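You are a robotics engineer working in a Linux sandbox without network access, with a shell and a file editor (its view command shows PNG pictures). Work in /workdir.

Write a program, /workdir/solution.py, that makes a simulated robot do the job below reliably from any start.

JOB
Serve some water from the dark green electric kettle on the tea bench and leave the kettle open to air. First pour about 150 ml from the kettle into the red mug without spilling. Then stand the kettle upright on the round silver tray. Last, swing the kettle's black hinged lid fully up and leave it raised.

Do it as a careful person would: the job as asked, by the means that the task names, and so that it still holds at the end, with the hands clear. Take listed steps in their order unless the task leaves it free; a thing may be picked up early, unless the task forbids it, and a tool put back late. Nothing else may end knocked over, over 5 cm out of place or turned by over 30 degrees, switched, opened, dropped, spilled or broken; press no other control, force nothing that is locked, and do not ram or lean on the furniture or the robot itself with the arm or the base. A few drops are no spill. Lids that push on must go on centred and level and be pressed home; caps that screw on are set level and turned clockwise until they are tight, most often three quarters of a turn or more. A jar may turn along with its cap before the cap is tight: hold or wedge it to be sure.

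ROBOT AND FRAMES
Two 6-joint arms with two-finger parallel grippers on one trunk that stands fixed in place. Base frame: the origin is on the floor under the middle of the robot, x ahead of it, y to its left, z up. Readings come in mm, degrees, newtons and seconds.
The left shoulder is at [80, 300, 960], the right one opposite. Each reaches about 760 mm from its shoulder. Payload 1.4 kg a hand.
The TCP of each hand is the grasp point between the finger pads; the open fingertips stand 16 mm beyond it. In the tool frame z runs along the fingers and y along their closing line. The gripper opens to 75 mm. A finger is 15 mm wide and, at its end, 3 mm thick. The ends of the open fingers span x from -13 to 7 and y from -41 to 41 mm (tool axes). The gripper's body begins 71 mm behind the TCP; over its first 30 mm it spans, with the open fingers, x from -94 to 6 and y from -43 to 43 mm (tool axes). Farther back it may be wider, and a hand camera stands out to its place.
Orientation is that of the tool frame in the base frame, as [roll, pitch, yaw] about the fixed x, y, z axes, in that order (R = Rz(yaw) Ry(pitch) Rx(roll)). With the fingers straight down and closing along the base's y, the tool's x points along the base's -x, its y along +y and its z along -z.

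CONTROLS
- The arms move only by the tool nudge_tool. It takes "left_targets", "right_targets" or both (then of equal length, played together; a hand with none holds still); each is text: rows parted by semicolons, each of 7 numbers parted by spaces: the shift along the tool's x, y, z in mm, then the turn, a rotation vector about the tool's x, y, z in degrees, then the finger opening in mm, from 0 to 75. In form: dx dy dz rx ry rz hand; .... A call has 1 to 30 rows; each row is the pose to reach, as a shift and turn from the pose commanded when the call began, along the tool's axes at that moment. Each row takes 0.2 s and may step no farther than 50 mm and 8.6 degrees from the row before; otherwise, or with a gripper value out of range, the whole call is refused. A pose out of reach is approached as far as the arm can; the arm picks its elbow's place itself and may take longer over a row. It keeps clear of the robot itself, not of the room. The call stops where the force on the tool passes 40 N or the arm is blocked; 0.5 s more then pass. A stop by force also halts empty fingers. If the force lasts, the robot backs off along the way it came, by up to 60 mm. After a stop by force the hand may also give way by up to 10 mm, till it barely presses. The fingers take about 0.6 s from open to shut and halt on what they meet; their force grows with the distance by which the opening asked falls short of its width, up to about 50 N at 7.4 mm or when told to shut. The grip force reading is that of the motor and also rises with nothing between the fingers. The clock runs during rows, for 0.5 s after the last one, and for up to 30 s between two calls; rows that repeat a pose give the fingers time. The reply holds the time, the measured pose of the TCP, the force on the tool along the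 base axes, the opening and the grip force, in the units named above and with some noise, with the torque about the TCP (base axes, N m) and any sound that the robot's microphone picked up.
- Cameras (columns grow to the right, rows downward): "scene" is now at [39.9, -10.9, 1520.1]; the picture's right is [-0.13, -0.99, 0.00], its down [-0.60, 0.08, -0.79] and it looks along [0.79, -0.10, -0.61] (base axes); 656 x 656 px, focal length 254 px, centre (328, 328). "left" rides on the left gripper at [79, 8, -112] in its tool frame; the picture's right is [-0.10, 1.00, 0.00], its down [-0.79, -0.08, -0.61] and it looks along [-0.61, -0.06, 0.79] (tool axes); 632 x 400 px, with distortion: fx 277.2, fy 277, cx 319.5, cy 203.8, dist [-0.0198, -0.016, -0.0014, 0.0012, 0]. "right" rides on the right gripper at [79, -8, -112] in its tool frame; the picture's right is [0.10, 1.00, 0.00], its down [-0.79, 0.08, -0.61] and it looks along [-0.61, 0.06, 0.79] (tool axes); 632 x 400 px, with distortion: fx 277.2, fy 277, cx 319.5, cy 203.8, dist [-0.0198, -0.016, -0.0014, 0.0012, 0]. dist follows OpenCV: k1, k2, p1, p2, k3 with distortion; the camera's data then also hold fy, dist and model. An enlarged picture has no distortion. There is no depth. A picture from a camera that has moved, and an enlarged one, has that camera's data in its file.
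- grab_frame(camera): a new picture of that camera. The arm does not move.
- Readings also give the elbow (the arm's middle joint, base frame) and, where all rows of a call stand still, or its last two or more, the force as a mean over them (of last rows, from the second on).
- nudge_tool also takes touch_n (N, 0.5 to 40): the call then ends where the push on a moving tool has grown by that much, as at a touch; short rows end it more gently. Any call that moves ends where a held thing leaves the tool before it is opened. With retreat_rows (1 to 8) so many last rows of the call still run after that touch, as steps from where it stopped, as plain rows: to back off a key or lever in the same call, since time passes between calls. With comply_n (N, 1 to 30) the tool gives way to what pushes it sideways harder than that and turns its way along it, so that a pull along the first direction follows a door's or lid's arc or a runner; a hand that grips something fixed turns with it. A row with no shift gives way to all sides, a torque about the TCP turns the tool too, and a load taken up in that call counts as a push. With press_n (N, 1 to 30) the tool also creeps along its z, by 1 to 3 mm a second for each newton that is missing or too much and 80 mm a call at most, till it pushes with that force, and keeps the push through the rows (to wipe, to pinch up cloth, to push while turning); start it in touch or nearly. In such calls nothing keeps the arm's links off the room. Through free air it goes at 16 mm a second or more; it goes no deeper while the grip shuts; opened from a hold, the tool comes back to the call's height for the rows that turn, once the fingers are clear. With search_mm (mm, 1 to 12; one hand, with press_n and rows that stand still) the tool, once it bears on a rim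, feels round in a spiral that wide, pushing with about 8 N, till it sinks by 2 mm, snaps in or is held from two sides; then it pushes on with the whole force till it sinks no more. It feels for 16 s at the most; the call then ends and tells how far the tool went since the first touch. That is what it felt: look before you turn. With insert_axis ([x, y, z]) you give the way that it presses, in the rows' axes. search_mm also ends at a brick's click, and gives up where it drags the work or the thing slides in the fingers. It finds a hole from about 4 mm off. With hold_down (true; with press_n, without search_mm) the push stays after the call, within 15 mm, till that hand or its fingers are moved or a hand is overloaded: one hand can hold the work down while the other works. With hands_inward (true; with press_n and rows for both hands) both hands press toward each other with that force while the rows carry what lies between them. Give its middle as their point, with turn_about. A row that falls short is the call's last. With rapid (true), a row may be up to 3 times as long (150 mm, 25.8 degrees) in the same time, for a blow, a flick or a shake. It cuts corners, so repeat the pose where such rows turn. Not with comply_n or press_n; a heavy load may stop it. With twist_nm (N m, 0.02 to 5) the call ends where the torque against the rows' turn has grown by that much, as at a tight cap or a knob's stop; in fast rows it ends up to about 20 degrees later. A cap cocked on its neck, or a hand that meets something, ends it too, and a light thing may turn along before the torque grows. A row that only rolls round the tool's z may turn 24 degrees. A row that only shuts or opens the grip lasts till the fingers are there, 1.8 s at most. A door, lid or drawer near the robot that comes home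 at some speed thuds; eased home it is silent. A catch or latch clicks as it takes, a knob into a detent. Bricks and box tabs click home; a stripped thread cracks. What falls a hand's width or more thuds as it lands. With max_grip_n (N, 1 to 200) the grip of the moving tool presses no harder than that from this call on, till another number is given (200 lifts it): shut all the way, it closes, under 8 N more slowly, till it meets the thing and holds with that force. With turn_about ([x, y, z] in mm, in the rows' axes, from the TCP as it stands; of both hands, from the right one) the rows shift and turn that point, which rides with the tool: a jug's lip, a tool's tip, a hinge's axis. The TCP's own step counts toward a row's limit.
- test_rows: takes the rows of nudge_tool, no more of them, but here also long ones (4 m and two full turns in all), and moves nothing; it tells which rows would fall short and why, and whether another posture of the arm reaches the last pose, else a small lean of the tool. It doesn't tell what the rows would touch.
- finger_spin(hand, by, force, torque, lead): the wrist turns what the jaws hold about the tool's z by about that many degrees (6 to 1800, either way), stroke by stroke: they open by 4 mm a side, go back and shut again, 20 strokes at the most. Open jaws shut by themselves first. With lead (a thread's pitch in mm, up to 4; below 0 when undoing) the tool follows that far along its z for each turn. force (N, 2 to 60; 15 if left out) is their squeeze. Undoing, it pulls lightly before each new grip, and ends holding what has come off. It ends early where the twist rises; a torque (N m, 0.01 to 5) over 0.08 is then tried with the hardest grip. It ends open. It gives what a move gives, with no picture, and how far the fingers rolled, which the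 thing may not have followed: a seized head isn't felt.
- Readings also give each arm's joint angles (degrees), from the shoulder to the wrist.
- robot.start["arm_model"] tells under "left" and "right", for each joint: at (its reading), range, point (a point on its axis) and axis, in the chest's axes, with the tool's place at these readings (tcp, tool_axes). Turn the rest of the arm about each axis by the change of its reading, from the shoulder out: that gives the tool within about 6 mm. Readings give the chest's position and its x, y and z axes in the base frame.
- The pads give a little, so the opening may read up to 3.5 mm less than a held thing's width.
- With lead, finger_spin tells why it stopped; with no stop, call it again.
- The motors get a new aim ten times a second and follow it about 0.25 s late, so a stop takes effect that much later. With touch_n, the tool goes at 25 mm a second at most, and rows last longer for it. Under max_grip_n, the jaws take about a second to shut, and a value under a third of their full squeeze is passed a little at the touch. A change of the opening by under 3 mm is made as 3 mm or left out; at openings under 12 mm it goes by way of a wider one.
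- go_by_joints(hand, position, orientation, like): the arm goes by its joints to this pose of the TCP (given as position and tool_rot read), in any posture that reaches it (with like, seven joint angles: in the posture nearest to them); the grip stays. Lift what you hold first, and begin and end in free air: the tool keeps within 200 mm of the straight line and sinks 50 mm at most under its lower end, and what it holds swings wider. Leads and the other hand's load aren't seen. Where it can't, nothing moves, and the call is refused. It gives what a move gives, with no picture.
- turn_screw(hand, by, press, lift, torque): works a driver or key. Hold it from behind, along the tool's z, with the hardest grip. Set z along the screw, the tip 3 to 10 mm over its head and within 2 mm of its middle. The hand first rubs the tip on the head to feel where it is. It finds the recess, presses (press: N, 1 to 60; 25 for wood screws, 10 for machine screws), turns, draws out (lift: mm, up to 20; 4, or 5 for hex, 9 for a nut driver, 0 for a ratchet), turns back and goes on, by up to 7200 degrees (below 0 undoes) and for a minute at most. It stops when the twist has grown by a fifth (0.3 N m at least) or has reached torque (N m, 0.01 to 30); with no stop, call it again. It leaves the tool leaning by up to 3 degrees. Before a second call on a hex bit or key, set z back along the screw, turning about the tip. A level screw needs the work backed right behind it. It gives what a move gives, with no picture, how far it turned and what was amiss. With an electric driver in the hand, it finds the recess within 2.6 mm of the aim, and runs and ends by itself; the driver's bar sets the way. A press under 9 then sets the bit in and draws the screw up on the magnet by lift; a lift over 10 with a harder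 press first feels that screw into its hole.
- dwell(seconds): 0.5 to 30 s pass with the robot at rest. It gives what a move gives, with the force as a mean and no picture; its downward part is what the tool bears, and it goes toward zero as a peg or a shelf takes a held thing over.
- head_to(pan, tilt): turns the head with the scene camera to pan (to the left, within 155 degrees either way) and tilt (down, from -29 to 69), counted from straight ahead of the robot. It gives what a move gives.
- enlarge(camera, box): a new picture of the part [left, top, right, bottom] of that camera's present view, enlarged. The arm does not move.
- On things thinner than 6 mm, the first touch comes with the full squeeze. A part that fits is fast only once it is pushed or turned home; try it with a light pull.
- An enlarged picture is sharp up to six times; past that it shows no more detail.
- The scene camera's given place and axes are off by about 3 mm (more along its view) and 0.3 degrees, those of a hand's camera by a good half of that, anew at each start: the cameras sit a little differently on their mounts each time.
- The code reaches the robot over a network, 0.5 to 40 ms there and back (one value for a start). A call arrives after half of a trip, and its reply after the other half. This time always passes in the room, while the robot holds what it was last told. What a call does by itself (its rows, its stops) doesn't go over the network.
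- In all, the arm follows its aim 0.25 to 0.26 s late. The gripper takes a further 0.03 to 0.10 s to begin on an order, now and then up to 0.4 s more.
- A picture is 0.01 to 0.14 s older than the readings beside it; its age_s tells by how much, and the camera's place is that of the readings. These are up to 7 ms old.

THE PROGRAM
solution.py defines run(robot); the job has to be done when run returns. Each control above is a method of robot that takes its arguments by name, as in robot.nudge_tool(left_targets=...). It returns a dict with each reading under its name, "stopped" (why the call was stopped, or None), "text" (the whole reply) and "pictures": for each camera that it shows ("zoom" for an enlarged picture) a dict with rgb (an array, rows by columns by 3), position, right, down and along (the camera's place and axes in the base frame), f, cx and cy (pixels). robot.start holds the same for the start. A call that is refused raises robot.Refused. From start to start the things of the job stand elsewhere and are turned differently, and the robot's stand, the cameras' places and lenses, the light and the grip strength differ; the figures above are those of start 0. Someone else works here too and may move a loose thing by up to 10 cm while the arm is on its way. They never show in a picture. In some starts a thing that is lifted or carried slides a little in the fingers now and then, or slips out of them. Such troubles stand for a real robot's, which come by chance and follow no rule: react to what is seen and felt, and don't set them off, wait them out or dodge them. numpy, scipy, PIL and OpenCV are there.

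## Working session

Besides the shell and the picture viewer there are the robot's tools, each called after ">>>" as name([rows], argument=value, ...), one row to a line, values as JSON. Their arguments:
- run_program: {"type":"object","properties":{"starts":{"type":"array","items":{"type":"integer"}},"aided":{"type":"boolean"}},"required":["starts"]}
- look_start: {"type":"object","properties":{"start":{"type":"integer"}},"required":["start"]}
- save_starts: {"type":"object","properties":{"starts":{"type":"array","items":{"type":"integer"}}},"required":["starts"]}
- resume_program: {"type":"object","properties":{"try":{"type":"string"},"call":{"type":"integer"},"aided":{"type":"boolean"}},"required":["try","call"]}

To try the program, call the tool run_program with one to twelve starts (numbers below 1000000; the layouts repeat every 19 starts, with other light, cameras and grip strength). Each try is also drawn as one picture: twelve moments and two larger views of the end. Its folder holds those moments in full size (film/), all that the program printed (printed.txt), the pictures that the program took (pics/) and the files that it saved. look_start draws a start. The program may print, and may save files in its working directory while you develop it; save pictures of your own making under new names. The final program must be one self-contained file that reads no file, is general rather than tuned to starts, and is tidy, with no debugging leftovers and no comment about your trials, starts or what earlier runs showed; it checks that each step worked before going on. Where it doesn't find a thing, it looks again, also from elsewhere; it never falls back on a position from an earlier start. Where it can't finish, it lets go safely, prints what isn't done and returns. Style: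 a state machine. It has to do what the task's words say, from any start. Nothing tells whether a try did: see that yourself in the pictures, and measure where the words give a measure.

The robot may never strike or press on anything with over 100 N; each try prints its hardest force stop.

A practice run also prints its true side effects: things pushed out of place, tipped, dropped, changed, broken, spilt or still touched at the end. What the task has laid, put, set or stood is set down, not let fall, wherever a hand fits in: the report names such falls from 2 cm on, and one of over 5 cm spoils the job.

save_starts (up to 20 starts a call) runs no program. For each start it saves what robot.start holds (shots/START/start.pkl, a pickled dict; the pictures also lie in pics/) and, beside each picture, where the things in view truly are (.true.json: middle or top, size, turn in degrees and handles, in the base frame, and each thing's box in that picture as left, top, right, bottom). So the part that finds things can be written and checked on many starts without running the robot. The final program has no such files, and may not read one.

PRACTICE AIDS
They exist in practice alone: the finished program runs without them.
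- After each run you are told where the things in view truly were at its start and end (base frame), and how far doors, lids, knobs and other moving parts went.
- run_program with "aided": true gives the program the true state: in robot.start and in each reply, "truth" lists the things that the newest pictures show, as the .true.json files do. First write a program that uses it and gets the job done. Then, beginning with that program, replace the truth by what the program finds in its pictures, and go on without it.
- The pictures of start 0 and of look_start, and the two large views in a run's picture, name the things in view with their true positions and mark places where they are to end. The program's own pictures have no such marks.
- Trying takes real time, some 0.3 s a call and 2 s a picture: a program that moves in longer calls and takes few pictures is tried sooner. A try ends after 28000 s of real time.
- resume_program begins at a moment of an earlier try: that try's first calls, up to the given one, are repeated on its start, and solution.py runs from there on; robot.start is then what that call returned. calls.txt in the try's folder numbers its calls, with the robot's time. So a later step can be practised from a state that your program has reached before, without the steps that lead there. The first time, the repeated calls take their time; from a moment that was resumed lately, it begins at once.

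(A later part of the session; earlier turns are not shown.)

```bash
cd /workdir; cat solution.py | sed -n 420,860p
```

```text
def in_body(points):
    z = points[..., 2]
    top = np.where(points[..., 0] > -42, 199, 192)
    return (np.hypot(points[..., 0], points[..., 1]) < np.interp(z, BODY[:, 1], BODY[:, 0]) - 1.5) & (z > 0) & (z < top)


def in_kettle(points, lid):
    x, y, z = np.moveaxis(points, -1, 0)
    across, up = x - 102 + 0.05 * (z - 113), np.abs(z - 113) - 44.5
    loop = np.hypot(np.maximum(across, 0), np.maximum(up, 0)) + np.minimum(np.maximum(across, up), 0) - 23
    handle = np.hypot(loop, y) < 11
    local = apply(inv(lid_pose(lid)), points)
    cover = (np.hypot(local[..., 0], local[..., 1]) < 58) & (local[..., 0] > -42) & (np.abs(local[..., 2] - 199) < 4.5)
    return in_body(points) | (handle & (x > 60)) | cover | ((((local - KNOB) / KNOB_RADII) ** 2).sum(-1) < 1)


def green_parts(eye, span=135):
    return np.vstack([flanks(eye, BODY, GREEN), outline(eye, ring(*BODY[0]), GREEN, 1e4 * UP),
                      outline(eye, ring(*BODY[2], -span, span), GREEN, -1e4 * UP)])


def lid_parts(eye, lid):
    T = lid_pose(lid)
    eye = apply(inv(T), eye)
    plug = [outline(eye, LID - 8.5 * UP, EDGE, 200 * UP)] if lid > 30 else []
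    rows = np.vstack([outline(eye, LID, EDGE, 200 * UP, 3), rounded(eye, KNOB, KNOB_RADII), *plug])
    return np.column_stack([apply(T, rows[:, :3]), rows[:, 3:6] @ T[:3, :3].T, rows[:, 6]])


def body_model(eye):
    return unhidden(eye, green_parts(eye, 180), in_body)


def lid_model(eye, lid):
    return unhidden(eye, lid_parts(eye, lid), lambda points: in_kettle(points, lid))


def kettle_model(eye, lid=0.0):
    rows = np.vstack([green_parts(eye), lid_parts(eye, lid), outline(eye, HANDLE, EDGE, radius=11),
                      outline(eye, GAUGE, EDGE, GAUGE[:4].mean(0)), outline(eye, SWITCH, EDGE, SWITCH.mean(0), 2),
                      outline(eye, LIP, EDGE, 197 * UP, step=3)])
    return unhidden(eye, rows, lambda points: in_kettle(points, lid))


def mug_model(eye):
    near, top = bearing(eye), MUG_HEIGHT * UP
    bore = outline(eye, ring(MUG_BORE, MUG_HEIGHT), RED, top, step=2.5) * [1, 1, 1, -1, -1, -1, 1]
    return np.vstack([bore, flanks(eye, [[38.2, 8], [38.8, MUG_HEIGHT]], RED),
                      outline(eye, ring(MUG_RADIUS, MUG_HEIGHT, near + 95, near + 265), RED, top, step=2.5),
                      outline(eye, ring(38.2, 4, near - 80, near + 80), RED, top)])


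def tray_model(eye):
    return np.vstack([outline(eye, ring(TRAY_RADIUS, TRAY_HEIGHT), EDGE, TRAY_HEIGHT * UP),
                      outline(eye, ring(TRAY_FLOOR, 4), EDGE, 4 * UP, step=8)])


def patches(view, cue, height, least, most):
    """The places, at this height and within reach, of the green or red patches that cover so many square mm."""
    count, _, stats, middles = cv2.connectedComponentsWithStats((view.cues[..., cue] > 0.6).astype(np.uint8))
    found = []
    for i in range(1, count):
        place = view.on_level(middles[i], height)
        depth = apply(inv(view.frame), place)[2]
        area = stats[i, cv2.CC_STAT_AREA] * (depth / view.f) ** 2
        if depth > 0 and least < area < most and 200 < place[0] < 850 and abs(place[1]) < 650:
            found.append((area, place))
    return [place for _, place in sorted(found, key=lambda item: -item[0])]


def from_above(view, z):
    """The picture's log brightness as a map at the height z, 2 mm a cell, and the cells' places."""
    places = np.stack(np.meshgrid(np.arange(150.0, 900, 2), np.arange(-640.0, 640, 2), [z], indexing="ij"), -1)[:, :, 0]
    return view.sample(view.cues, places)[..., EDGE], places


def round_places(view):
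    """The likeliest places of a bright disc of the tray's size."""
    light, places = from_above(view, BENCH + TRAY_HEIGHT)
    light = cv2.GaussianBlur(light, (0, 0), 1.2)
    pad = int(TRAY_RADIUS / 2) + 6
    light = np.pad(light, pad, mode="edge")
    score = np.zeros(places.shape[:2], np.float32)
    for direction in ring(1, 0)[::2, :2]:
        inner, outer = (np.roll(light, -np.rint(direction * r / 2).astype(int), (0, 1))[pad:-pad, pad:-pad]
                        for r in (TRAY_RADIUS - 5, TRAY_RADIUS + 6))
        score += np.clip(inner - outer, -0.3, 0.3)
    found = []
    for _ in range(3):
        i, j = np.unravel_index(score.argmax(), score.shape)
        found.append(places[i, j])
        score[max(i - 20, 0):i + 20, max(j - 20, 0):j + 20] = -np.inf
    return found


def front_edge(view, things):
    """The bench's front edge, the first long straight line in front of the things: its inward normal and its offset."""
    best, sides = None, np.arange(-450.0, 450, 6)
    for angle in np.arange(-16, 16.1, 0.5):
        normal, along = heading(angle), heading(angle + 90)
        offsets = np.arange(max(170, min(p @ normal for p in things) - 30), 150, -2)
        light = view.sample(view.cues, offsets[:, None, None] * normal + sides[:, None] * along + BENCH * UP)[..., EDGE]
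        steps = np.abs(np.median(light[2:] - light[:-2], axis=1))
        if best is None or (steps ** 2).sum() > best[0]:
            best = (steps ** 2).sum(), normal, offsets[1 + np.argmax(steps > min(0.12, 0.5 * steps.max()))]
    return best[1:]


def wall_colours(view, mug):
    """Depths below the mug's rim, and at each the blueness of the inner wall where the view shows it."""
    eye = apply(inv(mug), view.frame[:3, 3])
    depths = np.arange(4.0, MUG_DEPTH - 1)
    wall = ring(MUG_BORE, MUG_HEIGHT, bearing(eye) + 120, bearing(eye) + 240) - depths[:, None, None] * UP
    mouth = wall + (eye - wall) * ((MUG_HEIGHT - wall[..., 2:]) / (eye[2] - wall[..., 2:]))
    wall = apply(mug, wall)
    seen = np.hypot(mouth[..., 0], mouth[..., 1]) < MUG_BORE - 4.5
    seen &= view.shows(wall.reshape(-1, 3)).reshape(seen.shape)
    logs = view.sample(view.logs, wall)
    seen &= logs.max(-1) < math.log(252)        # overexposure changes the hue
    rows = np.flatnonzero(seen.sum(1) >= 6)
    return depths[rows], np.array([np.median((logs[i, :, 2] - logs[i, :, 0])[seen[i]]) for i in rows])


def water_in(view, mug):
    """The least and the most water, in ml, that the view into the mug allows."""
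    depths, blue = wall_colours(view, mug)
    if len(depths) < 20:
        return 0.0, math.inf
    steps = np.array([blue[i + 1:i + 4].mean() - blue[max(0, i - 4):i - 1].mean() for i in range(12, len(blue) - 2)])
    if steps.max() < 0.06:
        return 0.0, (MUG_DEPTH - depths[-4]) * ML_PER_MM
    i = 12 + steps.argmax()
    rises = np.maximum(np.diff(blue[i - 3:i + 3]), 0)
    water = (MUG_DEPTH - (depths[i - 3:i + 2] + 0.5) @ rises / rises.sum()) * ML_PER_MM
    return water, water


def kettle_near(view, place, lids):
    """The pose of a standing kettle near the place."""
    body = best_fit(view, body_model, around(shift(*place[:2], BENCH), 30), spread([25, 25, 6], [0.3, 0.3, 0.01]), 0.5)
    if body is None:
        return None
    fits, poses = [], np.array([standing(body[:3, 3], yaw) for yaw in range(0, 360, 5)])
    for model in (partial(kettle_model, lid=lid) for lid in lids):
        scores = np.array([evidence(view, model, T, 2.5) for T in poses])
        tops = np.flatnonzero((scores >= np.roll(scores, 1)) & (scores >= np.roll(scores, -1)))
        likely = poses[tops[np.argsort(-scores[tops])[:4]]]
        fits += [fit(view, model, T, spread([8, 8, 6], [0.5, 0.5, 4]), (12.0, 6.0, 3.0)) for T in likely]
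    return best_of(fits, 0.6)


def lid_angle(view, kettle):
    return max(range(int(LID_OPEN) + 3), key=lambda lid: evidence(view, partial(lid_model, lid=lid), kettle))

# ---------------------------------------------------------------- arms and cameras

NO_LOAD = np.zeros(6)


class Trouble(Exception):
    """A step did not go as planned."""


def enlarged(robot, camera, whole, point=None, radius=0.0):
    """A new undistorted picture of all that the view shows, or of a ball in it."""
    box = np.r_[0, 0, whole.size]
    if point is not None:
        middle, half = whole.project(point), radius * whole.f / max(50.0, apply(inv(whole.frame), point)[2])
        box = np.clip(np.r_[middle - half, middle + half], 0, np.tile(whole.size, 2))
        if min(box[2:] - box[:2]) < 16:
            raise Trouble("the %s camera does not face the work" % camera)
    return robot.enlarge(camera=camera, box=[int(v) for v in box])["pictures"]["zoom"]


def nudge(robot, plans, **options):
    """Plays each arm's rows of commanded poses."""
    reply = robot.nudge_tool(**{arm.side + "_targets": arm.targets(rows) for arm, rows in plans.items()}, **options)
    stop = reply["stopped"] or next((str(reply[key]) for key in reply if "out of reach" in key), None)
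    for arm, rows in plans.items():
        arm.read(reply)
        arm.command = rows[-1]
        if stop:
            arm.command, arm.goal, arm.trim, arm.load = arm.reading, arm.joints, np.zeros(6), NO_LOAD
    if stop:
        raise Trouble(stop)


class Arm:
    """One soft arm. It aims past its goal by what its load, its friction and its misread joints take away."""

    FREE, GENTLE, LOADED, CREEP = (42.0, 7.5), (14.0, 4.0), (18.0, 3.0), (5.0, 1.5)     # mm and degrees a row

    def __init__(self, robot, side):
        self.robot, self.side, self.links = robot, side, Linkage(side)
        self.bias, self.trim = np.zeros(6), np.zeros(6)
        self.load, self.centre = NO_LOAD, np.zeros(3)           # force and couple exerted, and the point of the force
        self.grip = 75.0
        self.read(robot.start)
        self.command, self.goal = self.reading, self.joints
        self.lens = View(robot.start["pictures"][side], NOTHING)
        self.mount = inv(self.reading) @ self.lens.frame
        self.rest = np.array([50 * self.links.sign, -55, 135, 20, 0, 0])

    def read(self, reply):
        key = self.side + "_"
        axes = Rotation.from_euler("xyz", reply[key + "tool_rot"], degrees=True).as_matrix()
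        self.reading = pose(axes, reply[key + "position"])
        self.angles = self.links.from_reading(reply[key + "joint angles"])
        self.width = reply[key + "grip_width"]

    @property
    def joints(self):
        return self.angles - self.bias

    @property
    def pose(self):
        return self.links.tool(self.joints)

    @property
    def target(self):
        return self.links.tool(self.goal)

    def above_goal(self):
        return self.pose[2, 3] - self.target[2, 3]

    def balls(self):
        return self.links.balls(self.joints, self.width)

    def look(self, others, point=None, radius=0.0):
        self.lens.frame = self.pose @ self.mount
        view = View(enlarged(self.robot, self.side, self.lens, point, radius),
                    np.vstack([self.balls()[:-len(Linkage.CAMERA)], others]))
        view.frame = self.pose @ inv(self.reading) @ view.frame
        return view

    def correct(self, seen, true, turn=1.0):
        """Notes that what its camera saw at one pose truly has another; the seen turn is unsure by so many degrees."""
        joints, thing = self.joints, inv(self.pose) @ seen

        def misfit(change):
            D = inv(true) @ self.links.tool(joints + change) @ thing
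            return np.r_[D[:3, 3] / 0.3, rotvec(D[:3, :3]) / turn, change / [1.5, 1.5, 1.5, 3, 3, 3]]

        change = least_squares(misfit, np.zeros(6)).x
        self.bias, self.goal = self.bias - change, self.goal + change

    def joints_for(self, T):
        q = self.links.solve(T)
        if self.links.margin(q) < 0:
            raise Trouble("a pose is out of the %s arm's reach" % self.side)
        return q

    def lead(self, q, load):
        """The joints to ask for so that the arm gets to q under the load."""
        offset = self.links.offset(q, load[:3], self.centre, load[3:])
        return np.clip(q + self.bias + self.trim + offset, Linkage.LOW, Linkage.HIGH)

    def aim(self, q, load):
        return self.links.tool(self.lead(q, load))

    def targets(self, rows):
        steps = [inv(self.command) @ T for T in rows]
        return "; ".join(" ".join("%.3f" % v for v in (*D[:3, 3], *rotvec(D[:3, :3]), self.grip)) for D in steps)

    def follow(self, path, pace, load=None):
        """Runs through the joint path at the pace. A load is taken up before the path, or given up after it."""
        load = self.load if load is None else load
        ramp = np.linspace(self.load, load, 5)[1:] if (load != self.load).any() else []
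        if load[2] > self.load[2]:
            stages = [(self.goal, part) for part in ramp] + [(q, load) for q in path]
        else:
            stages = [(q, self.load) for q in path] + [(path[-1], part) for part in ramp]
        commands = [self.command] + [self.aim(*stage) for stage in stages]
        steps = [max(far / pace[0], angle / pace[1], 1e-6) for far, angle in map(gap, commands[:-1], commands[1:])]
        marks = np.concatenate([[0.0], np.cumsum(steps)])
        calls = math.ceil(marks[-1] * max(np.divide(pace, self.FREE)) / 27)     # rather go faster than halt on the way
        for call in range(calls):
            length = marks[-1] / calls
            n = min(30, math.ceil(length) + (3 if length > 1.5 else 0))
            speed = np.minimum(np.minimum(np.arange(1, n + 1), np.arange(n, 0, -1)), 4.0)
            rows = []
            for at in length * (call + np.cumsum(speed) / speed.sum()):
                i = min(max(int(np.searchsorted(marks, at)), 1), len(steps))
                rows.append(blend(commands[i - 1], commands[i], min(1.0, (at - marks[i - 1]) / steps[i - 1])))
            nudge(self.robot, {self: rows})
        self.goal, self.load = path[-1], load

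    def trace(self, poses, pace, load=None):
        self.follow([self.joints_for(T) for T in poses], pace, load)

    def line(self, T, pace, load=None):
        self.trace(between(self.target, T, 10.0, 2.0), pace, load)

    def settle(self, within=2.0, tries=3):
        """Trims the aim till the joints agree with the goal."""
        for _ in range(tries):
            far, angle = gap(self.pose, self.target)
            if far < within and angle < within / 2:
                return
            self.trim += 0.7 * np.clip(self.goal - self.joints, -4, 4)
            self.follow([self.goal], self.GENTLE)

    def relax(self):
        """Stops pushing: the place where the tool has got to becomes the goal."""
        self.trim = np.zeros(6)
        self.follow([self.joints], self.GENTLE, NO_LOAD)

    def hang(self, load):
        """Notes that the arm, which was stopped, has sunk under this load since its command was reset."""
        self.load, self.command = load, self.aim(self.goal, load)

    def fingers(self, opening):
        self.grip = opening
        nudge(self.robot, {self: [self.command] * 4})

    def travel(self, goal, clearance, opening):
        """Goes to the joints by a way that keeps clear; clearance tells the gap that a set of balls leaves."""
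        start = self.goal

        def gap_at(q):
            return clearance(self.links.balls(q, max(opening, self.width)))

        def leg(a, b):
            return list(np.linspace(a, b, int(np.abs(b - a).max() / 2.5) + 2)[1:])

        ends = [(q, gap_at(q) - 3) for q in (start, goal)]

        def needed(q):
            return min(35, *(there + 0.5 * np.abs(q - end).max() for end, there in ends))

        def free(a, b):
            return all(gap_at(q) > needed(q) for q in leg(a, b))

        def stops():
            if free(start, goal):
                return []
            random = np.random.default_rng(2)
            vias = start + random.uniform(size=(400, 1)) * (goal - start)
            vias += random.normal(0, 25, (400, 6)) * random.uniform(0.2, 1.4, (400, 1))
            first, last = [], []
            for via in sorted(vias, key=lambda q: np.linalg.norm(q - start) + np.linalg.norm(q - goal)):
                if self.links.margin(via) < 8 or gap_at(via) < 35:
                    continue
                out, home = free(start, via), free(via, goal)
                if out and home:
                    return [via]
                for pair in [[via, q] for q in last if out] + [[q, via] for q in first if home]:
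                    if free(*pair):
                        return pair
                first, last = first + [via] * out, last + [via] * home
            raise Trouble("the %s arm finds no free way" % self.side)

        corners = [start, *stops(), goal]
        self.grip, self.trim = opening, np.zeros(6)
        for a, b in zip(corners, corners[1:]):
            self.follow(leg(a, b), self.FREE)
        if gap(self.reading, self.command)[0] > 18:     # a free arm rests at its command, so a stop has shifted that
            self.command = self.reading
            self.follow([goal], self.GENTLE)


class Head:
    """The scene camera, with its height set right by things that stand on the bench."""

    def __init__(self, robot, arms):
        self.robot, self.arms, self.rise, self.whole = robot, arms, 0.0, None

    def view(self, picture, others=NOTHING):
        view = View(picture, np.vstack([arm.balls() for arm in self.arms] + [others]))
        view.frame[2, 3] += self.rise
        return view

    def wide(self):
        self.whole = self.view(self.robot.grab_frame(camera="scene")["pictures"]["scene"])
        return self.whole

    def close(self, point, radius, others=NOTHING):
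        return self.view(enlarged(self.robot, "scene", self.whole, point, radius), others)

# ---------------------------------------------------------------- planning

def handle_grip(angle, pitch, depth=7.0):
    """The tool on the handle, in the kettle's frame; at angle 0 the fingers point at the kettle's middle."""
    return pose(rot([0, 1, 0], BAR_SLANT) @ hand_axes(180 + angle, pitch), BAR) @ shift(z=depth)


def knob_grip(pitch):
    """The tool on the lid's knob, with the fingers along the hinge."""
    return pose(hand_axes(90, pitch), KNOB - (3 + min(0, pitch) / 4) * UP) @ shift(z=0.5 * max(0, pitch) + 2)


NEAR, FAR = 48.0, 88.0      # how far before a grip the hand stops to look
LOOKOUT = shift(50, 0, -125)    # from here, before the knob, the hand's camera sees most of the kettle
SINK, HOLD_SINK = 22.0, 13.0    # how much farther the narrowed fingers go for a deep grip on the handle


def backed(T, distance=FAR, sink=0.0):
    """The tool drawn back from T, and up once the fingers are clear."""
    return shift(z=np.interp(distance, [0, NEAR, FAR], [0, 4, 30])) @ T @ shift(z=-distance - sink)


# The fingers take the handle from the side, so that pouring is a roll of the hand. With the wrist bent far
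# aside, the kettle hangs close to the forearm and weighs least on the soft joints.
CARRY_GRIP, CARRY_WRIST = handle_grip(-90, 0, 12 + SINK), -80.0
WEIGHT, MASS_CENTRE, LIFT = 10.5, np.array([5.0, 0, 75]), 48.0
FIRST_TILT, LEVEL_TILT, LAST_TILT = 52.0, 96.0, 104.0   # at the level tilt the kettle's wall lies flat
TILTS = FIRST_TILT, 80.0, LEVEL_TILT, LAST_TILT
EASY_SAG = 70.0             # an arm that ends a move much farther than this below its aim counts as blocked


def carried(links, point, place, tilt=0.0, wrist=CARRY_WRIST):
    """The carried kettle's pose with its point at the place, its spout tilted down, and the wrist bent as given."""
    R = rot([0, 1, 0], -tilt)
    T = pose(R, -R @ point) @ CARRY_GRIP
    yaw = wrist - bearing(T[:3, 2])
    aside = -(rot(UP, yaw) @ apply(T, [-links.OFFSET, 0, -links.HAND]))[1]
    way = place - links.base
    R = rot(UP, yaw + bearing(way) - math.degrees(math.asin(np.clip(aside / math.hypot(way[0], way[1]), -1, 1)))) @ R
    return pose(R, place - R @ point)


def pouring(links, spout, mug, tilt, wrist):
    """The kettle's pose at this tilt, with its spout over the mug and its foot off the bench."""
    over = mug + max(MUG_HEIGHT + 21, SPOUT[2] * math.cos(math.radians(tilt)) + LIFT) * UP
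    backward = bearing(carried(links, spout, over, tilt, wrist)[:, 1]) - 90
    return carried(links, spout, over + rot(UP, backward) @ [np.interp(tilt, [35, 62], [50, 18]), 3, 0], tilt, wrist)


def swung(roll, yaw):
    """The kettle's pose in the tool's frame when it has swung round in the fingers."""
    return inv(CARRY_GRIP) @ pose(rot([1, 0, 0], roll) @ rot(UP, yaw), BAR) @ shift(*-BAR)


def settling(K, held):
    """The kettle's and the tool's poses once it has turned upright from K, where it leans on the edge of its foot."""
    upright = standing(K[:3, 3] - BODY[0, 0] * math.sin(math.radians(lean(K))) * UP, bearing(K[:, 0]))
    return upright, shift(*apply(upright, BAR) - apply(K, BAR)) @ K @ inv(held)


def sag(links, q, held, weight=WEIGHT):
    """How far the command must lead the tool to bear the kettle, which has the pose held in the tool's frame."""
```

```bash
cd /workdir; cat solution.py | sed -n 860,1160p
```

```text
    """How far the command must lead the tool to bear the kettle, which has the pose held in the tool's frame."""
    lead = links.offset(q, weight * UP, apply(held, MASS_CENTRE))
    return gap(links.tool(q), links.tool(q + lead))[0]


def tug(K, pull):
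    """The loads of the left hand, which pulls the knob of the kettle at K, and of the right, which holds it down."""
    back, hinge = K[:3, 0], K[:3, 1]
    down, across = max(0.0, pull - 4), pull / 4
    couple = 0.014 * pull + 0.1235 * down - 0.112 * across + 0.15
    return np.r_[pull * UP - across * back, 0.5 * hinge], np.r_[across * back - down * UP, -couple * hinge]


class Layout:
    """Where the things stand, and the plans that follow from it."""

    def __init__(self):
        self.kettle = self.mug = self.tray = self.edge = None
        self.lid = 0.0

    def depth(self, points):
        """How far behind the bench's front edge."""
        return points @ self.edge[0] - self.edge[1]

    def kettle_balls(self):
        lid = placed(lid_pose(self.lid), np.array([[0, 0, 200, 62.0]])) if self.lid > 4 else NOTHING
        return placed(self.kettle, np.vstack([KETTLE_BALLS, lid]))

    def on_tray(self):
        return np.linalg.norm((self.kettle[:3, 3] - self.tray)[:2]) < 35 and lean(self.kettle) < 4

    def clearance(self, *others):
        """A function for the gap that balls leave to the others, the mug, the tray, the bench and its back row."""
        things = np.vstack([*others, placed(shift(*self.mug), MUG_BALLS), placed(shift(*self.tray), TRAY_BALLS)])
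        back = max(280, self.depth(self.kettle[:3, 3]) + 65)

        def gap_left(balls):
            above, depth = balls[:, 2] - balls[:, 3] - BENCH, self.depth(balls[:, :3]) + balls[:, 3]
            back_row, wall = np.maximum(above - 250, back - depth), 450 - depth
            return min(room(balls, things), above.min() + 10, back_row.min(), wall.min())

        return gap_left

    def ease(self, links, poses, *others):
        """How freely an arm takes all these poses: the least of its joint margins and gaps, a degree for 1.5 mm."""
        joints = [links.solve(T) for T in poses]
        least = min(map(links.margin, joints))
        if least < 0:
            return least
        gap_left = self.clearance(*others)
        return min(least, min(gap_left(links.balls(q, 54)) for q in joints) / 1.5)

    def lifting_spots(self, links):
        """Free places near the kettle where the arm can bear it, the best first."""
        here = self.kettle[:3, 3]
        if np.linalg.norm(here - self.tray) < TRAY_RADIUS + BODY[0, 0]:
            return [here]
        steps = np.stack(np.meshgrid(*[np.arange(-240.0, 241, 10)] * 2, [0.0]), -1).reshape(-1, 3)
        ways = here + np.linspace(0, 1, 8)[:, None, None] * steps
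        depths = self.depth(ways[-1])
        fits = (depths > min(82, self.depth(here) - 1)) & (depths < max(self.depth(here), 130) + 1)
        reach = np.linalg.norm(ways[-1] - links.base, axis=1)
        cost = np.maximum(reach - 570, 0) + np.maximum(470 - reach, 0) + 0.3 * np.linalg.norm(steps, axis=1)
        for thing in (self.tray, self.mug):
            distances = np.linalg.norm(ways - thing, axis=2)
            fits &= (distances > min(230, np.linalg.norm(here - thing) - 1)).all(0)
            cost += 3 * np.maximum(235 - distances[-1], 0)
        return ways[-1][fits][np.argsort(cost[fits])]

    def slide_to(self, goal):
        """The kettle's poses on the bench from here to the goal, with the handle passing on the robot's side."""
        here, a, b = self.kettle[:3, 3], bearing(self.kettle[:, 0]) % 360, bearing(goal[:, 0]) % 360
        n = int(max(abs(b - a) / 4, np.linalg.norm(goal[:3, 3] - here) / 12)) + 2
        return [standing(here + s * (goal[:3, 3] - here), a + s * (b - a)) for s in np.linspace(0, 1, n)]

    def taking(self, links, K):
        """How freely the arm can take the kettle at K to carry it; below zero it should not."""
        T = K @ CARRY_GRIP
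        ease, q = self.ease(links, [T, backed(T, FAR, SINK)]), links.solve(T)
        return ease - 4 if q is None else min(ease - 4, links.margin(q) - 8, q[4] + 74, 30 - q[4])

    def turn_for_taking(self, arms):
        right = arms[1].links
        goals = [carried(right, np.zeros(3), spot, wrist=-56) for spot in self.lifting_spots(right)[:120]]
        return self.turning(arms, goals, lambda K: min(self.taking(right, K), 7))

    def turn_for_opening(self, arms):
        goals = [standing(self.kettle[:3, 3], yaw) for yaw in range(-175, -89, 5)]
        return self.turning(arms, goals, partial(self.opening, arms))

    def turning(self, arms, goals, merit):
        """The arm, grip and slide that bring the kettle farthest toward the goal of most merit."""
        path = self.slide_to(max(goals, key=merit))
        enough = [merit(K) > 0 for K in path]
        options = []
        for arm, angle, pitch in itertools.product(arms, range(-90, 91, 15), (12, 24)):
            grip = handle_grip(angle, pitch)
            least = self.ease(arm.links, [backed(path[0] @ grip)])
            for n, K in enumerate(path):
                T = K @ grip
                least = min(least, self.ease(arm.links, [T]), 105 - abs(wrap(bearing(T[:, 2]) - bearing(self.edge[0]))))
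                if least < 6:
                    break
                ease = min(least, self.ease(arm.links, [backed(T)]))
                if n > 0 and ease >= 6:
                    score = 100 * n / (len(path) - 1) + 30 * enough[n] + min(ease, 25) - pitch / 3 - abs(angle) / 30
                    options.append((score, arm, grip, path[:n + 1]))
        if not options:
            raise Trouble("neither hand can get at the kettle's handle")
        return max(options, key=lambda option: option[0])[1:]

    def route(self, links, A, B, held):
        """Tool poses that carry the kettle from A to above B: low, but well over the mug where that is near."""
        poses = []
        for T in links.arc(A, B):
            foot = apply(T @ held, ring(BODY[0, 0], 0))
            distance = np.linalg.norm((foot - self.mug)[:, :2], axis=1).min()
            rise = BENCH + np.interp(distance, [150, 270], [MUG_HEIGHT, 0]) - foot[:, 2].min()
            for spare in (52, 42, 32, 22):
                raised = shift(z=max(0.0, rise + spare)) @ T
                if links.margin(links.solve(raised)) > 5:
                    break
            poses.append(raised)
        return [T for T in poses[:-1] if links.margin(links.solve(T)) > 0] + poses[-1:]

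    def lifting(self, links, K, angles, *others):
        """The best score, with its grip, for the left hand to lead the lid of the kettle at K through these angles."""
        options = []
        for pitch in (8, 0, -5, -10):
            poses = [K @ lid_pose(a) @ knob_grip(pitch) for a in angles]
            approach = [poses[0] @ LOOKOUT, backed(poses[0]), backed(poses[-1])]
            ease = min(self.ease(links, poses, *others), self.ease(links, approach))
            options.append((min(ease, 12) + (pitch + 10) / 4 - 50 * (ease < 3), knob_grip(pitch)))
        return max(options, key=lambda option: option[0])

    def unlatching(self, arms, K):
        """The best score, with its grips, for the right hand to hold the kettle at K while the left tugs at the lid."""
        left, right = (arm.links for arm in arms)
        options = []
        for angle in range(-75, -29, 15):
            hold = shift(z=-15) @ handle_grip(angle, 10, 12 + HOLD_SINK)
            poses = [K @ hold, backed(K @ hold, FAR, HOLD_SINK)]
            ease = self.ease(right, poses)
            if ease > 3:
                score, knob = self.lifting(left, K, (0, 30), *(right.balls(right.solve(T), 22) for T in poses))
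                options.append((score + min(ease - 12, 0) - angle / 6, hold, knob))
        return max(options, key=lambda option: option[0], default=(-99, None, None))

    def opening(self, arms, K, unlatched=False):
        """The score for all that remains to be done to the lid; below zero it cannot be done."""
        swing = self.lifting(arms[0].links, K, np.linspace(self.lid, LID_OPEN + 6, 3))[0]
        return swing if unlatched or swing < 0 else min(swing + 5, self.unlatching(arms, K)[0])

    def touchdown(self, links, held, place, scores):
        """The kettle's pose for setting down at the place: as upright as the wrist allows, at a yaw that scores."""
        now, options = CARRY_GRIP @ held, []
        for (yaw, score), share in itertools.product(scores.items(), (1.0, 0.7, 0.4, 0.0)):
            hanging = standing(place, yaw - bearing(now[:, 0])) @ pose(now[:3, :3], np.zeros(3))
            K = blend(hanging, standing(place, yaw), share)
            K = shift(z=BODY[0, 0] * math.sin(math.radians(lean(K)))) @ K
            T, end = K @ inv(held), settling(K, held)[1]
            ease = self.ease(links, [shift(z=22) @ T, T, end, backed(end, NEAR, SINK), backed(end, FAR, SINK)])
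            if ease > 0:
                strain = max(0, sag(links, links.solve(T), held) - 85)
                options.append((score - 2 * lean(K) + 3 * min(ease, 6) - strain / 3, K))
        if not options:
            raise Trouble("the right arm cannot stand the kettle there")
        return max(options, key=lambda option: option[0])[1]

    def landing(self, arms, held):
        """The pose in which to set the kettle down on the tray, turned so that its lid can be opened."""
        away = self.tray - arms[0].links.base
        place = self.tray + 4 * UP - np.clip(np.linalg.norm(away) - 670, 0, 15) * heading(bearing(away))
        scores = {yaw: max(-20, self.opening(arms, standing(place, yaw))) for yaw in range(-175, -89, 5)}
        return self.touchdown(arms[1].links, held, place, scores)

    def putting_back(self, links, held):
        """The pose in which to set the kettle down where it last stood, turned so that it can be taken again."""
        place = self.kettle[:3, 3]
        scores = {yaw: 5 * (self.taking(links, standing(place, yaw)) > 0) for yaw in range(-175, -79, 5)}
        return self.touchdown(links, held, place, scores)

    def pouring_wrists(self, links, spout):
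        """The wrist's bend at each of the TILTS: the most that reaches, and steady while the water runs."""
        def margin(tilt, wrist):
            return min(8, links.margin(links.solve(pouring(links, spout, self.mug, tilt, wrist) @ CARRY_GRIP)))

        tilts = FIRST_TILT, LEVEL_TILT, LEVEL_TILT, LAST_TILT
        return np.maximum.accumulate([max(range(-72, -19, 3), key=partial(margin, tilt)) for tilt in tilts])

    def viewpoint(self, arm, kettles, others, aims):
        """Joints from which the arm's camera looks steeply into the mug and sees the kettles' tops past its fingers."""
        links, mouth = arm.links, self.mug + MUG_HEIGHT * UP
        wanted = np.vstack([ring(44, 0)[::15] + mouth] + [apply(K, [SPOUT, KNOB]) for K in kettles])
        gap_left = self.clearance(others, aims, *(placed(K, KETTLE_BALLS) for K in kettles))

        def misfit(q):
            camera, balls = links.tool(q) @ arm.mount, links.balls(q, 0)
            eye, local = camera[:3, 3], apply(inv(camera), wanted)
            slope = math.degrees(math.asin(unit(eye - mouth)[2]))
            outside = np.maximum(np.abs(local[:, :2] / np.maximum(local[:, 2:], 1)) - [0.88, 0.52], 0).ravel()
            return np.r_[max(0, 54 - slope) / 3, 30 * outside, max(0, 45 - gap_left(balls)) / 2,
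                         np.maximum(16 - sight_gaps(eye, wanted, balls[:-len(links.CAMERA)]), 0) / 4,
                         np.maximum(10 - sight_gaps(eye, wanted[:7], others), 0) / 6]

        toward = bearing(mouth - links.base)
        bounds = links.LOW + [8, 8, 27, 8, 8, 6], links.HIGH - 6
        results = [least_squares(misfit, [toward + 10, 40, 32, 20, aside, roll], bounds=bounds, x_scale=10, max_nfev=40)
                   for roll in (-105, -35, 35, 105) for aside in (-30, 20)]
        return min(results, key=lambda result: result.cost).x

# ---------------------------------------------------------------- the job

SERVING, ML_PER_DEGREE = 150.0, 21.0
OPENING = 52.0


class Job:
    """A state machine. Each state does one step, checks it, and returns the next state."""

    def __init__(self, robot):
        self.robot = robot
        self.left, self.right = self.arms = Arm(robot, "left"), Arm(robot, "right")
        self.head, self.layout = Head(robot, self.arms), Layout()
        self.engaged = {}           # the arms whose fingers are at the kettle, and how deep
        self.held = None            # the kettle's pose in the right tool's frame, while it is carried
        self.tipping = None         # the kettle's tilt, while its spout is over the mug
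        self.wrists = None          # the right wrist's bend at each of the TILTS
        self.water = 0.0            # ml seen in the mug
        self.poured = self.lid_touched = self.unlatched = False
        self.troubles = self.rounds = self.turns = self.regrips = self.swings = 0

    def run(self):
        state = self.prepare
        while state:
            try:
                state = state()
            except (Trouble, self.robot.Refused) as trouble:
                print("Trouble in %s: %s" % (state.__name__, trouble))
                self.troubles += 1
                state = self.recover if self.troubles < 9 else self.give_up if self.troubles < 12 else None
        left_over = "\n".join("Not done: " + step for step in self.steps_left())
        print(left_over or "Done: about %.0f ml poured." % self.water)

    def served(self):
        return self.poured and self.layout.on_tray()

    def steps_left(self):
        layout = self.layout
        stands = self.held is None and layout.kettle is not None
        steps = {"pouring the water into the mug": self.water > SERVING - 20,
                 "standing the kettle on the tray": stands and layout.on_tray(),
                 "raising the lid": layout.lid > LID_OPEN - 8}
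        return [step for step, done in steps.items() if not done]

    # ------------------------------------------------------------ states

    def prepare(self):
        """Takes the hands out of the head camera's way."""
        for arm in self.arms:
            arm.follow(list(np.linspace(arm.goal, arm.rest, 30)[1:]), Arm.FREE)
        return self.survey

    def survey(self):
        """Finds the things anew, with the hands clear, and chooses the next step by what it sees."""
        layout = self.layout
        kettle = mug = tray = None
        for pan, tilt in ((0, 45), (22, 40), (-22, 40), (0, 58)):
            self.robot.head_to(pan=pan, tilt=tilt)
            self.head.wide()
            kettle = self.find_kettle() if kettle is None else kettle
            mug = self.find_mug() if mug is None else mug
            tray = self.find_tray() if tray is None else tray
            if kettle is not None and mug is not None and tray is not None:
                break
        else:
            raise Trouble("the kettle, the mug and the tray are not all to be seen")
        layout.kettle, layout.mug, layout.tray = kettle, mug, tray
        layout.edge = layout.edge or front_edge(self.head.whole, [kettle[:3, 3], mug, tray])
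        self.rounds += 1
        if self.rounds > 16 or self.troubles > 6:
            return None
        self.unlatched = self.unlatched or layout.lid > 10
        if not self.served():
            return self.take if layout.taking(self.right.links, kettle) > -min(self.turns, 4) else self.turn
        if layout.lid > LID_OPEN - (4 if self.swings < 3 else 8):
            return None
        if layout.opening(self.arms, kettle, self.unlatched) < 0:
            return self.turn
        return self.swing if self.unlatched else self.unlatch

    def turn(self):
        """Slides the kettle round where it stands, so that the hands can do the next step."""
        plan = self.layout.turn_for_opening if self.served() else self.layout.turn_for_taking
        arm, grip, path = plan(self.arms)
        self.grasp(arm, grip)
        self.slide(arm, grip, path)
        arm.settle(8, 1)
        self.turns += 1
        self.let_go(arm)
        self.park(arm)
```

```bash
cd /workdir; cat solution.py | sed -n '1160,$p'
```

```text
        self.park(arm)
        return self.survey

    def take(self):
        """Grips the kettle for carrying, slides it to where it is easy to bear, and lifts it."""
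        right, layout = self.right, self.layout
        self.grasp(right, CARRY_GRIP, SINK)
        spot = layout.lifting_spots(right.links)[0]
        self.slide(right, CARRY_GRIP, layout.slide_to(carried(right.links, np.zeros(3), spot)))
        self.held = inv(CARRY_GRIP)
        if self.poured:
            return self.place
        self.haul(self.before_mug(), 1)
        return self.put_back if self.askew(self.held) else self.carry

    def put_back(self):
        """Stands the kettle where it last stood, to take it anew."""
        right, layout = self.right, self.layout
        self.regrips += 1
        self.haul(layout.putting_back(right.links, self.held) @ inv(self.held), -1)
        self.set_down(layout.putting_back(right.links, self.held))
        self.park(right)
        return self.survey

    def carry(self):
        """Brings the kettle, tilted but not yet pouring, above the place from which it pours."""
        right = self.right
        self.mug_moved()
        right.trace(self.layout.route(right.links, right.target, self.before_mug(), self.held), Arm.LOADED, self.load())
        right.settle(5)
        return self.aim

    def aim(self):
        """Sets the left camera where it sees into the mug, and lines it up by the mug."""
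        left, right, layout = self.left, self.right, self.layout
        tools = [right.target] + [self.tipped(layout.mug, tilt) for tilt in (FIRST_TILT, 75, 100)]
        joints = [right.joints_for(T) for T in tools]
        others, aims = (np.vstack([right.links.balls(q, right.width) for q in way])
                        for way in (joints, [right.lead(q, self.load()) for q in joints]))
        kettles = [T @ self.held for T in tools[1:]]
        viewpoint = layout.viewpoint(left, kettles, np.vstack([others, self.kettle_balls()]), aims)
        left.travel(viewpoint, layout.clearance(right.balls(), self.kettle_balls()), 0.0)
        left.settle()
        if self.mug_moved():
            self.park(left)
            return self.carry
        mug, mouth = shift(*layout.mug), shift(z=MUG_HEIGHT)
        view = left.look(right.balls())
        reds = sorted(patches(view, RED, BENCH + 45, 1500, 14000), key=lambda place: np.linalg.norm(place - layout.mug))
        view = left.look(right.balls(), (reds + [layout.mug])[0], 130)
        seen = self.mug_in(view, [shift(*place[:2], BENCH) for place in reds[:1]] + around(mug, 30))
        left.correct(seen @ mouth, mug @ mouth, 10.0)
        left.follow([viewpoint], Arm.GENTLE)
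        return self.pour

    def pour(self):
        """Tilts in steps that cannot overfill the mug, keeping the spout over it, till the mug holds the serving."""
        left, right, layout = self.left, self.right, self.layout
        mug, in_hand, place = shift(*layout.mug), self.held, layout.mug
        self.tipping = FIRST_TILT
        right.line(self.tipped(place, self.tipping), Arm.LOADED)
        right.settle(3)
        for _ in range(120):
            mouth = apply(mug, MUG_HEIGHT * UP)
            view = left.look(right.balls(), (mouth + apply(right.pose @ in_hand, [-20, 0, 160])) / 2, 160)
            mug = self.mug_in(view, around(mug, 25))
            kettle = self.kettle_over(view, mug, right.pose @ in_hand)
            in_hand = inv(right.pose) @ kettle
            least, most = self.gauge(mug, kettle)
            self.water, most = max(self.water, least), max(self.water, most)
            self.poured = self.water > SERVING - 10 or self.tipping >= LAST_TILT
            if self.poured or self.askew(in_hand):
                break
            wanted = apply(right.target @ self.held, SPOUT) - place - MUG_HEIGHT * UP
            miss = wanted - (apply(kettle, SPOUT) - apply(mug, MUG_HEIGHT * UP))
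            place = place + 0.8 * miss
            step = max(min(8, 60 - self.tipping), np.clip(0.75 * (SERVING - most) / ML_PER_DEGREE, 0.3, 2))
            self.tip(place, self.tipping + step * (np.linalg.norm(miss) < 9))
            if self.tipping > 60:
                right.read(self.robot.dwell(seconds=2.5))
        self.tip(place, FIRST_TILT)
        self.tipping = None
        if self.askew(in_hand):
            self.held = in_hand
        self.park(left)
        return self.place if self.poured else self.put_back

    def place(self):
        """Stands the kettle on the tray."""
        right, layout = self.right, self.layout
        self.tray_moved()
        self.haul(layout.landing(self.arms, self.held) @ inv(self.held), -1)
        if self.tray_moved():
            return self.place
        self.set_down(layout.landing(self.arms, self.held))
        self.park(right)
        return self.survey

    def unlatch(self):
        """Tugs at the knob, harder each time, while the right hand holds the kettle down, till the lid comes free."""
        left, right, K = self.left, self.right, self.layout.kettle
        _, hold, knob = self.layout.unlatching(self.arms, K)
        self.reach(left, knob, lookout=LOOKOUT)
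        self.grasp(right, hold, HOLD_SINK)
        self.shut(left)
        left.centre, right.centre = apply(inv(knob), KNOB), np.array([0, 0, -12 - HOLD_SINK])
        self.lid_touched, pull = True, 0.0
        for most in range(12, 33, 4):
            pulls = np.r_[np.linspace(pull, most, 11)[1:], [most] * 6, np.linspace(most, 2.2, 11)[1:]]
            loads = dict(zip(self.arms, zip(*(tug(K, pull) for pull in pulls))))
            nudge(self.robot, {arm: [arm.aim(arm.goal, load) for load in loads[arm]] for arm in self.arms})
            pull = pulls[-1]
            self.unlatched = left.above_goal() > 4.5
            if self.unlatched:
                break
        left.line(shift(z=8 * self.unlatched) @ left.target, Arm.CREEP)
        self.release()
        if not self.unlatched:
            raise Trouble("the lid does not come free")
        return self.survey

    def swing(self):
        """Leads the unlatched lid by its knob round the hinge, up to its stop."""
        left, layout = self.left, self.layout
        if layout.lid <= 10:
            layout.lid = LID_AJAR
        knob = layout.lifting(left.links, layout.kettle, np.linspace(layout.lid, LID_OPEN + 6, 3))[1]
        self.reach(left, lid_pose(layout.lid) @ knob, lookout=LOOKOUT)
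        self.shut(left)
        K = left.target @ inv(lid_pose(layout.lid) @ knob)
        self.swings += 1

        def lead_to(angle):
            left.trace([K @ lid_pose(a) @ knob for a in np.linspace(layout.lid, angle, 12)], Arm.GENTLE)
            layout.lid = min(angle, LID_OPEN)

        if layout.lid < 15:
            self.unlatched = False
            lead_to(15.0)
            if left.above_goal() < -5:
                raise Trouble("the lid does not rise")
            self.unlatched = True
        for angle in (45.0, 70.0, LID_OPEN + 0.5 * self.swings):
            if angle > layout.lid:
                lead_to(angle)
                K = shift(*0.8 * (left.pose - left.target)[:3, 3]) @ K      # give way to the hinge
        self.let_go(left, 46.0)
        self.park(left)
        return self.survey

    def recover(self):
        """Goes on with the kettle if it is still in the hand; else clears the hands and looks again."""
        self.poured = self.poured or self.water > SERVING - 20
        if self.held is None or self.right.width < 12:
            self.held = self.tipping = None
            self.release()
            return self.survey
        foot = apply(self.right.pose @ self.held, ring(BODY[0, 0], 0))
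        if foot[:, 2].min() > BENCH + 25 and not self.right.load.any():
            self.right.hang(self.load())
        if self.tipping is not None:
            self.tip(self.layout.mug, FIRST_TILT)
            self.tipping = None
        self.park(self.left)
        return self.place if self.poured else self.put_back

    def give_up(self):
        """Stands the kettle where it last stood, and lets go."""
        if self.held is not None and self.right.width >= 12:
            self.set_down(self.layout.putting_back(self.right.links, self.held))
        self.held = None
        self.release()

    # ------------------------------------------------------------ looking

    def find_kettle(self):
        for place in patches(self.head.whole, GREEN, BENCH + 85, 3000, 60000)[:3]:
            view = self.head.close(place + 40 * UP, 240)
            kettle = kettle_near(view, place, (0.0, LID_OPEN) if self.lid_touched else (0.0,))
            if kettle is None:
                continue
            if self.lid_touched:
                self.layout.lid = lid_angle(view, kettle)
            if self.layout.kettle is None:
                self.head.rise += BENCH - kettle[2, 3]
                self.head.whole.frame[2, 3] += BENCH - kettle[2, 3]
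                kettle[2, 3] = BENCH
            return standing(kettle[:3, 3], bearing(kettle[:, 0]))

    def find_mug(self):
        for place in patches(self.head.whole, RED, BENCH + 45, 1500, 14000)[:4]:
            view = self.head.close(place, 130, self.kettle_balls())
            mug = best_fit(view, mug_model, around(shift(*place[:2], BENCH), 15), spread([20, 20, 6], [0.3, 0.3, 0.01]))
            if mug is not None:
                return np.r_[mug[:2, 3], BENCH]

    def find_tray(self):
        for place in round_places(self.head.whole):
            view = self.head.close(place, 170, self.kettle_balls())
            tray = best_fit(view, tray_model, [shift(*place[:2], BENCH)], spread([12, 12, 1], [0.3, 0.3, 0.01]))
            if tray is not None:
                return np.r_[tray[:2, 3], BENCH]

    def mug_moved(self):
        self.head.wide()
        before, now = self.layout.mug, self.find_mug()
        if now is not None and np.linalg.norm(now - before) > 12:
            self.layout.mug = now
        return self.layout.mug is not before

    def tray_moved(self):
        self.head.wide()
        before, now = self.layout.tray, self.find_tray()
        if now is not None and np.linalg.norm(now - before) > 8:
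            self.layout.tray = now
        return self.layout.tray is not before

    def mug_in(self, view, guesses):
        mug = best_fit(view, mug_model, guesses, spread(20, [2, 2, 0.01], MUG_HEIGHT * UP))
        if mug is None:
            raise Trouble("the left camera does not see the mug")
        return mug

    def kettle_over(self, view, mug, expected):
        """The pouring kettle's pose. The view tells in what direction the spout lies, and the right arm how high."""
        score, share, steady = fit(view, kettle_model, expected, spread(2, 0.6, SPOUT))
        jumps = [fit(view, kettle_model, T, spread(10, 3, SPOUT)) for T in around(expected, 25)]
        kettle = best_of([(1.4 * score, share, steady)] + jumps)
        if kettle is None:
            kettle = steady if share > 0.5 else self.swung_kettle(view)     # in its expected place it needs less proof
        if kettle is None:
            raise Trouble("the kettle is not seen over the mug")
        spout = apply(kettle, SPOUT)
        excess = spout[2] - mug[2, 3] - apply(self.right.pose @ self.held, SPOUT)[2] + BENCH
        sight = spout - view.frame[:3, 3]
        return shift(*sight * (np.clip(excess, -5, 5) - excess) / sight[2]) @ kettle

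    def gauge(self, mug, kettle):
        """The least and the most water in the mug. A picture of its mouth alone is exposed for the white inside."""
        others = np.vstack([self.right.balls(), placed(kettle, KETTLE_BALLS[2:4])])
        looks = (water_in(self.left.look(others, apply(mug, MUG_HEIGHT * UP), MUG_BORE), mug) for _ in range(3))
        least, most = next(looks)
        if most > self.water - 15 and least < min(self.water + 65, SERVING - 10):
            return least, most
        return sorted([(least, most), *looks])[1]       # an unlikely or a final level takes two pictures of three

    def kettle_balls(self):
        if self.held is not None:
            return placed(self.right.pose @ self.held, KETTLE_BALLS)
        return NOTHING if self.layout.kettle is None else self.layout.kettle_balls()

    def swung_kettle(self, view):
        """The pose of a carried kettle that has swung round in the fingers, or None."""
        guesses = [self.right.pose @ swung(roll, yaw) for roll, yaw in itertools.product(range(-48, 25, 12), repeat=2)]
        return best_fit(view, partial(kettle_model, lid=self.layout.lid), guesses, spread(10, 6, BAR), 0.72)

    def askew(self, held):
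        """Whether the kettle hangs too crooked to pour from."""
        return gap(held, inv(CARRY_GRIP))[1] > 18 + 3 * self.regrips

    def check_load(self):
        """Sees that the kettle hangs in the hand, and how."""
        if self.right.width < 12:
            raise Trouble("the kettle is not in the hand")
        believed, model = self.right.pose @ self.held, partial(kettle_model, lid=self.layout.lid)
        view = self.head.close(apply(believed, 110 * UP), 210)
        kettle = best_fit(view, model, around(believed, 15), spread(10, 4, BAR), 0.72)
        if kettle is None:
            kettle = self.swung_kettle(view)
        if kettle is not None:
            self.held = inv(self.right.pose) @ kettle
        self.right.centre = apply(self.held, MASS_CENTRE)

    # ------------------------------------------------------------ handling

    def other(self, arm):
        return self.right if arm is self.left else self.left

    def load(self):
        return np.r_[(WEIGHT - self.water / 100) * UP, 0, 0, 0]

    def spout(self):
        """Where the spout is, in the frame of a kettle held just as planned."""
        return apply(CARRY_GRIP @ self.held, SPOUT)

    def tipped(self, mug, tilt):
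        return pouring(self.right.links, self.spout(), mug, tilt, np.interp(tilt, TILTS, self.wrists)) @ CARRY_GRIP

    def before_mug(self):
        self.wrists = self.layout.pouring_wrists(self.right.links, self.spout())
        return self.tipped(self.layout.mug, FIRST_TILT)

    def tip(self, mug, tilt):
        tilts = np.linspace(self.tipping, tilt, int(abs(tilt - self.tipping) / 2) + 2)[1:]
        pace = Arm.CREEP if tilt >= self.tipping else Arm.LOADED
        self.right.trace([self.tipped(mug, t) for t in tilts], pace, self.load())
        self.tipping = tilt

    def line_up(self, arm, grip, scatter):
        """Sets the arm's idea of its pose right by how its camera sees the kettle, and tells by how much."""
        K, model = self.layout.kettle, partial(kettle_model, lid=self.layout.lid)
        arm.settle()
        view, unsure = arm.look(self.other(arm).balls()), spread(scatter, 1 + scatter / 8, BAR)
        rough = best_fit(view, model, glanced(view, K), unsure, -1) if scatter > 10 else K
        seen = best_fit(view, model, around(rough, scatter), unsure)
        miss = math.inf if seen is None else gap(K @ grip, seen @ grip)[0]
        if miss > 25 + 1.4 * scatter:
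            raise Trouble("the kettle is not where it was")
        arm.correct(seen @ grip, K @ grip)
        return miss

    def reach(self, arm, grip, sink=0.0, lookout=None):
        """Brings the open fingers to the grip on the kettle, lining the hand up by its camera on the way."""
        layout, T = self.layout, self.layout.kettle @ grip
        far, near = backed(T, FAR, sink), backed(T, NEAR, sink)
        clearance = layout.clearance(layout.kettle_balls(), self.other(arm).balls())
        arm.travel(arm.joints_for(far if lookout is None else T @ lookout), clearance, OPENING)
        self.line_up(arm, grip, 15)
        arm.trace(between(arm.target, far) + between(far, near), Arm.GENTLE)
        for _ in range(3):
            if self.line_up(arm, grip, 5) < 9:
                break
            arm.line(near, Arm.GENTLE)
        self.engaged[arm] = sink
        arm.line(backed(T, 0, sink), Arm.GENTLE)
        arm.settle()

    def shut(self, arm):
        arm.fingers(0.0)
        if not 14 < arm.width < 32:
            raise Trouble("the %s hand holds %.0f mm" % (arm.side, arm.width))
        arm.relax()

    def grasp(self, arm, grip, sink=0.0):
        """Takes the kettle by its handle."""
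        self.reach(arm, grip, sink)
        if sink:
            arm.fingers(31.0)
            arm.line(self.layout.kettle @ grip, Arm.GENTLE)
            arm.settle(3, 1)
        self.shut(arm)

    def slide(self, arm, grip, path):
        """Slides the kettle over the bench, bearing a part of its weight."""
        arm.centre = apply(inv(grip), MASS_CENTRE)
        share = min(0.75, EASY_SAG / max(sag(arm.links, arm.joints_for(K @ grip), inv(grip)) for K in path))
        arm.trace([K @ grip for K in path], Arm.GENTLE, share * self.load())
        K = arm.pose @ inv(grip)
        self.layout.kettle = standing(np.r_[K[:2, 3], path[-1][2, 3]], bearing(K[:, 0]))

    def haul(self, goal, order):
        """Carries the kettle to the first (order 1) or last (-1) easy place toward the goal, and looks at it there."""
        right, load = self.right, self.load()
        way = [right.joints_for(T) for T in self.layout.route(right.links, right.target, goal, self.held)]
        easy = EASY_SAG - 10 * (order > 0)      # friction adds to the sag of a rising arm
        rest = min(range(len(way))[::order], key=lambda i: max(easy, sag(right.links, way[i], self.held, load[2])))
        right.follow(way[:rest + 1], Arm.LOADED, load)
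        right.settle(5)
        self.check_load()

    def set_down(self, K):
        """Lowers the kettle to the pose K, lets it turn upright in an eased grip, and lets go."""
        right, T = self.right, K @ inv(self.held)
        above = self.layout.route(right.links, right.target, T, self.held)
        right.trace(above + between(above[-1], T), Arm.GENTLE, NO_LOAD)
        (self.layout.kettle, T), self.held = settling(K, self.held), None
        right.fingers(right.width + 2)
        with suppress(Trouble):     # the move ends early where the handle comes loose in the eased grip
            right.line(T, Arm.CREEP)
        self.let_go(right)

    def let_go(self, arm, opening=36.0):
        arm.relax()
        arm.fingers(max(arm.grip, opening))
        T, sink = arm.target, self.engaged.pop(arm)
        arm.trace([backed(T, distance, sink) for distance in np.linspace(0, FAR, 10)], Arm.GENTLE)

    def park(self, arm):
        arm.travel(arm.rest, self.layout.clearance(self.kettle_balls(), self.other(arm).balls()), arm.grip)

    def release(self):
        """Takes both hands off the kettle and out of the way."""
        for arm in self.arms:
            if arm in self.engaged:
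                self.let_go(arm)
        if self.layout.kettle is not None:
            for arm in self.arms:
                self.park(arm)


def run(robot):
    Job(robot).run()
```

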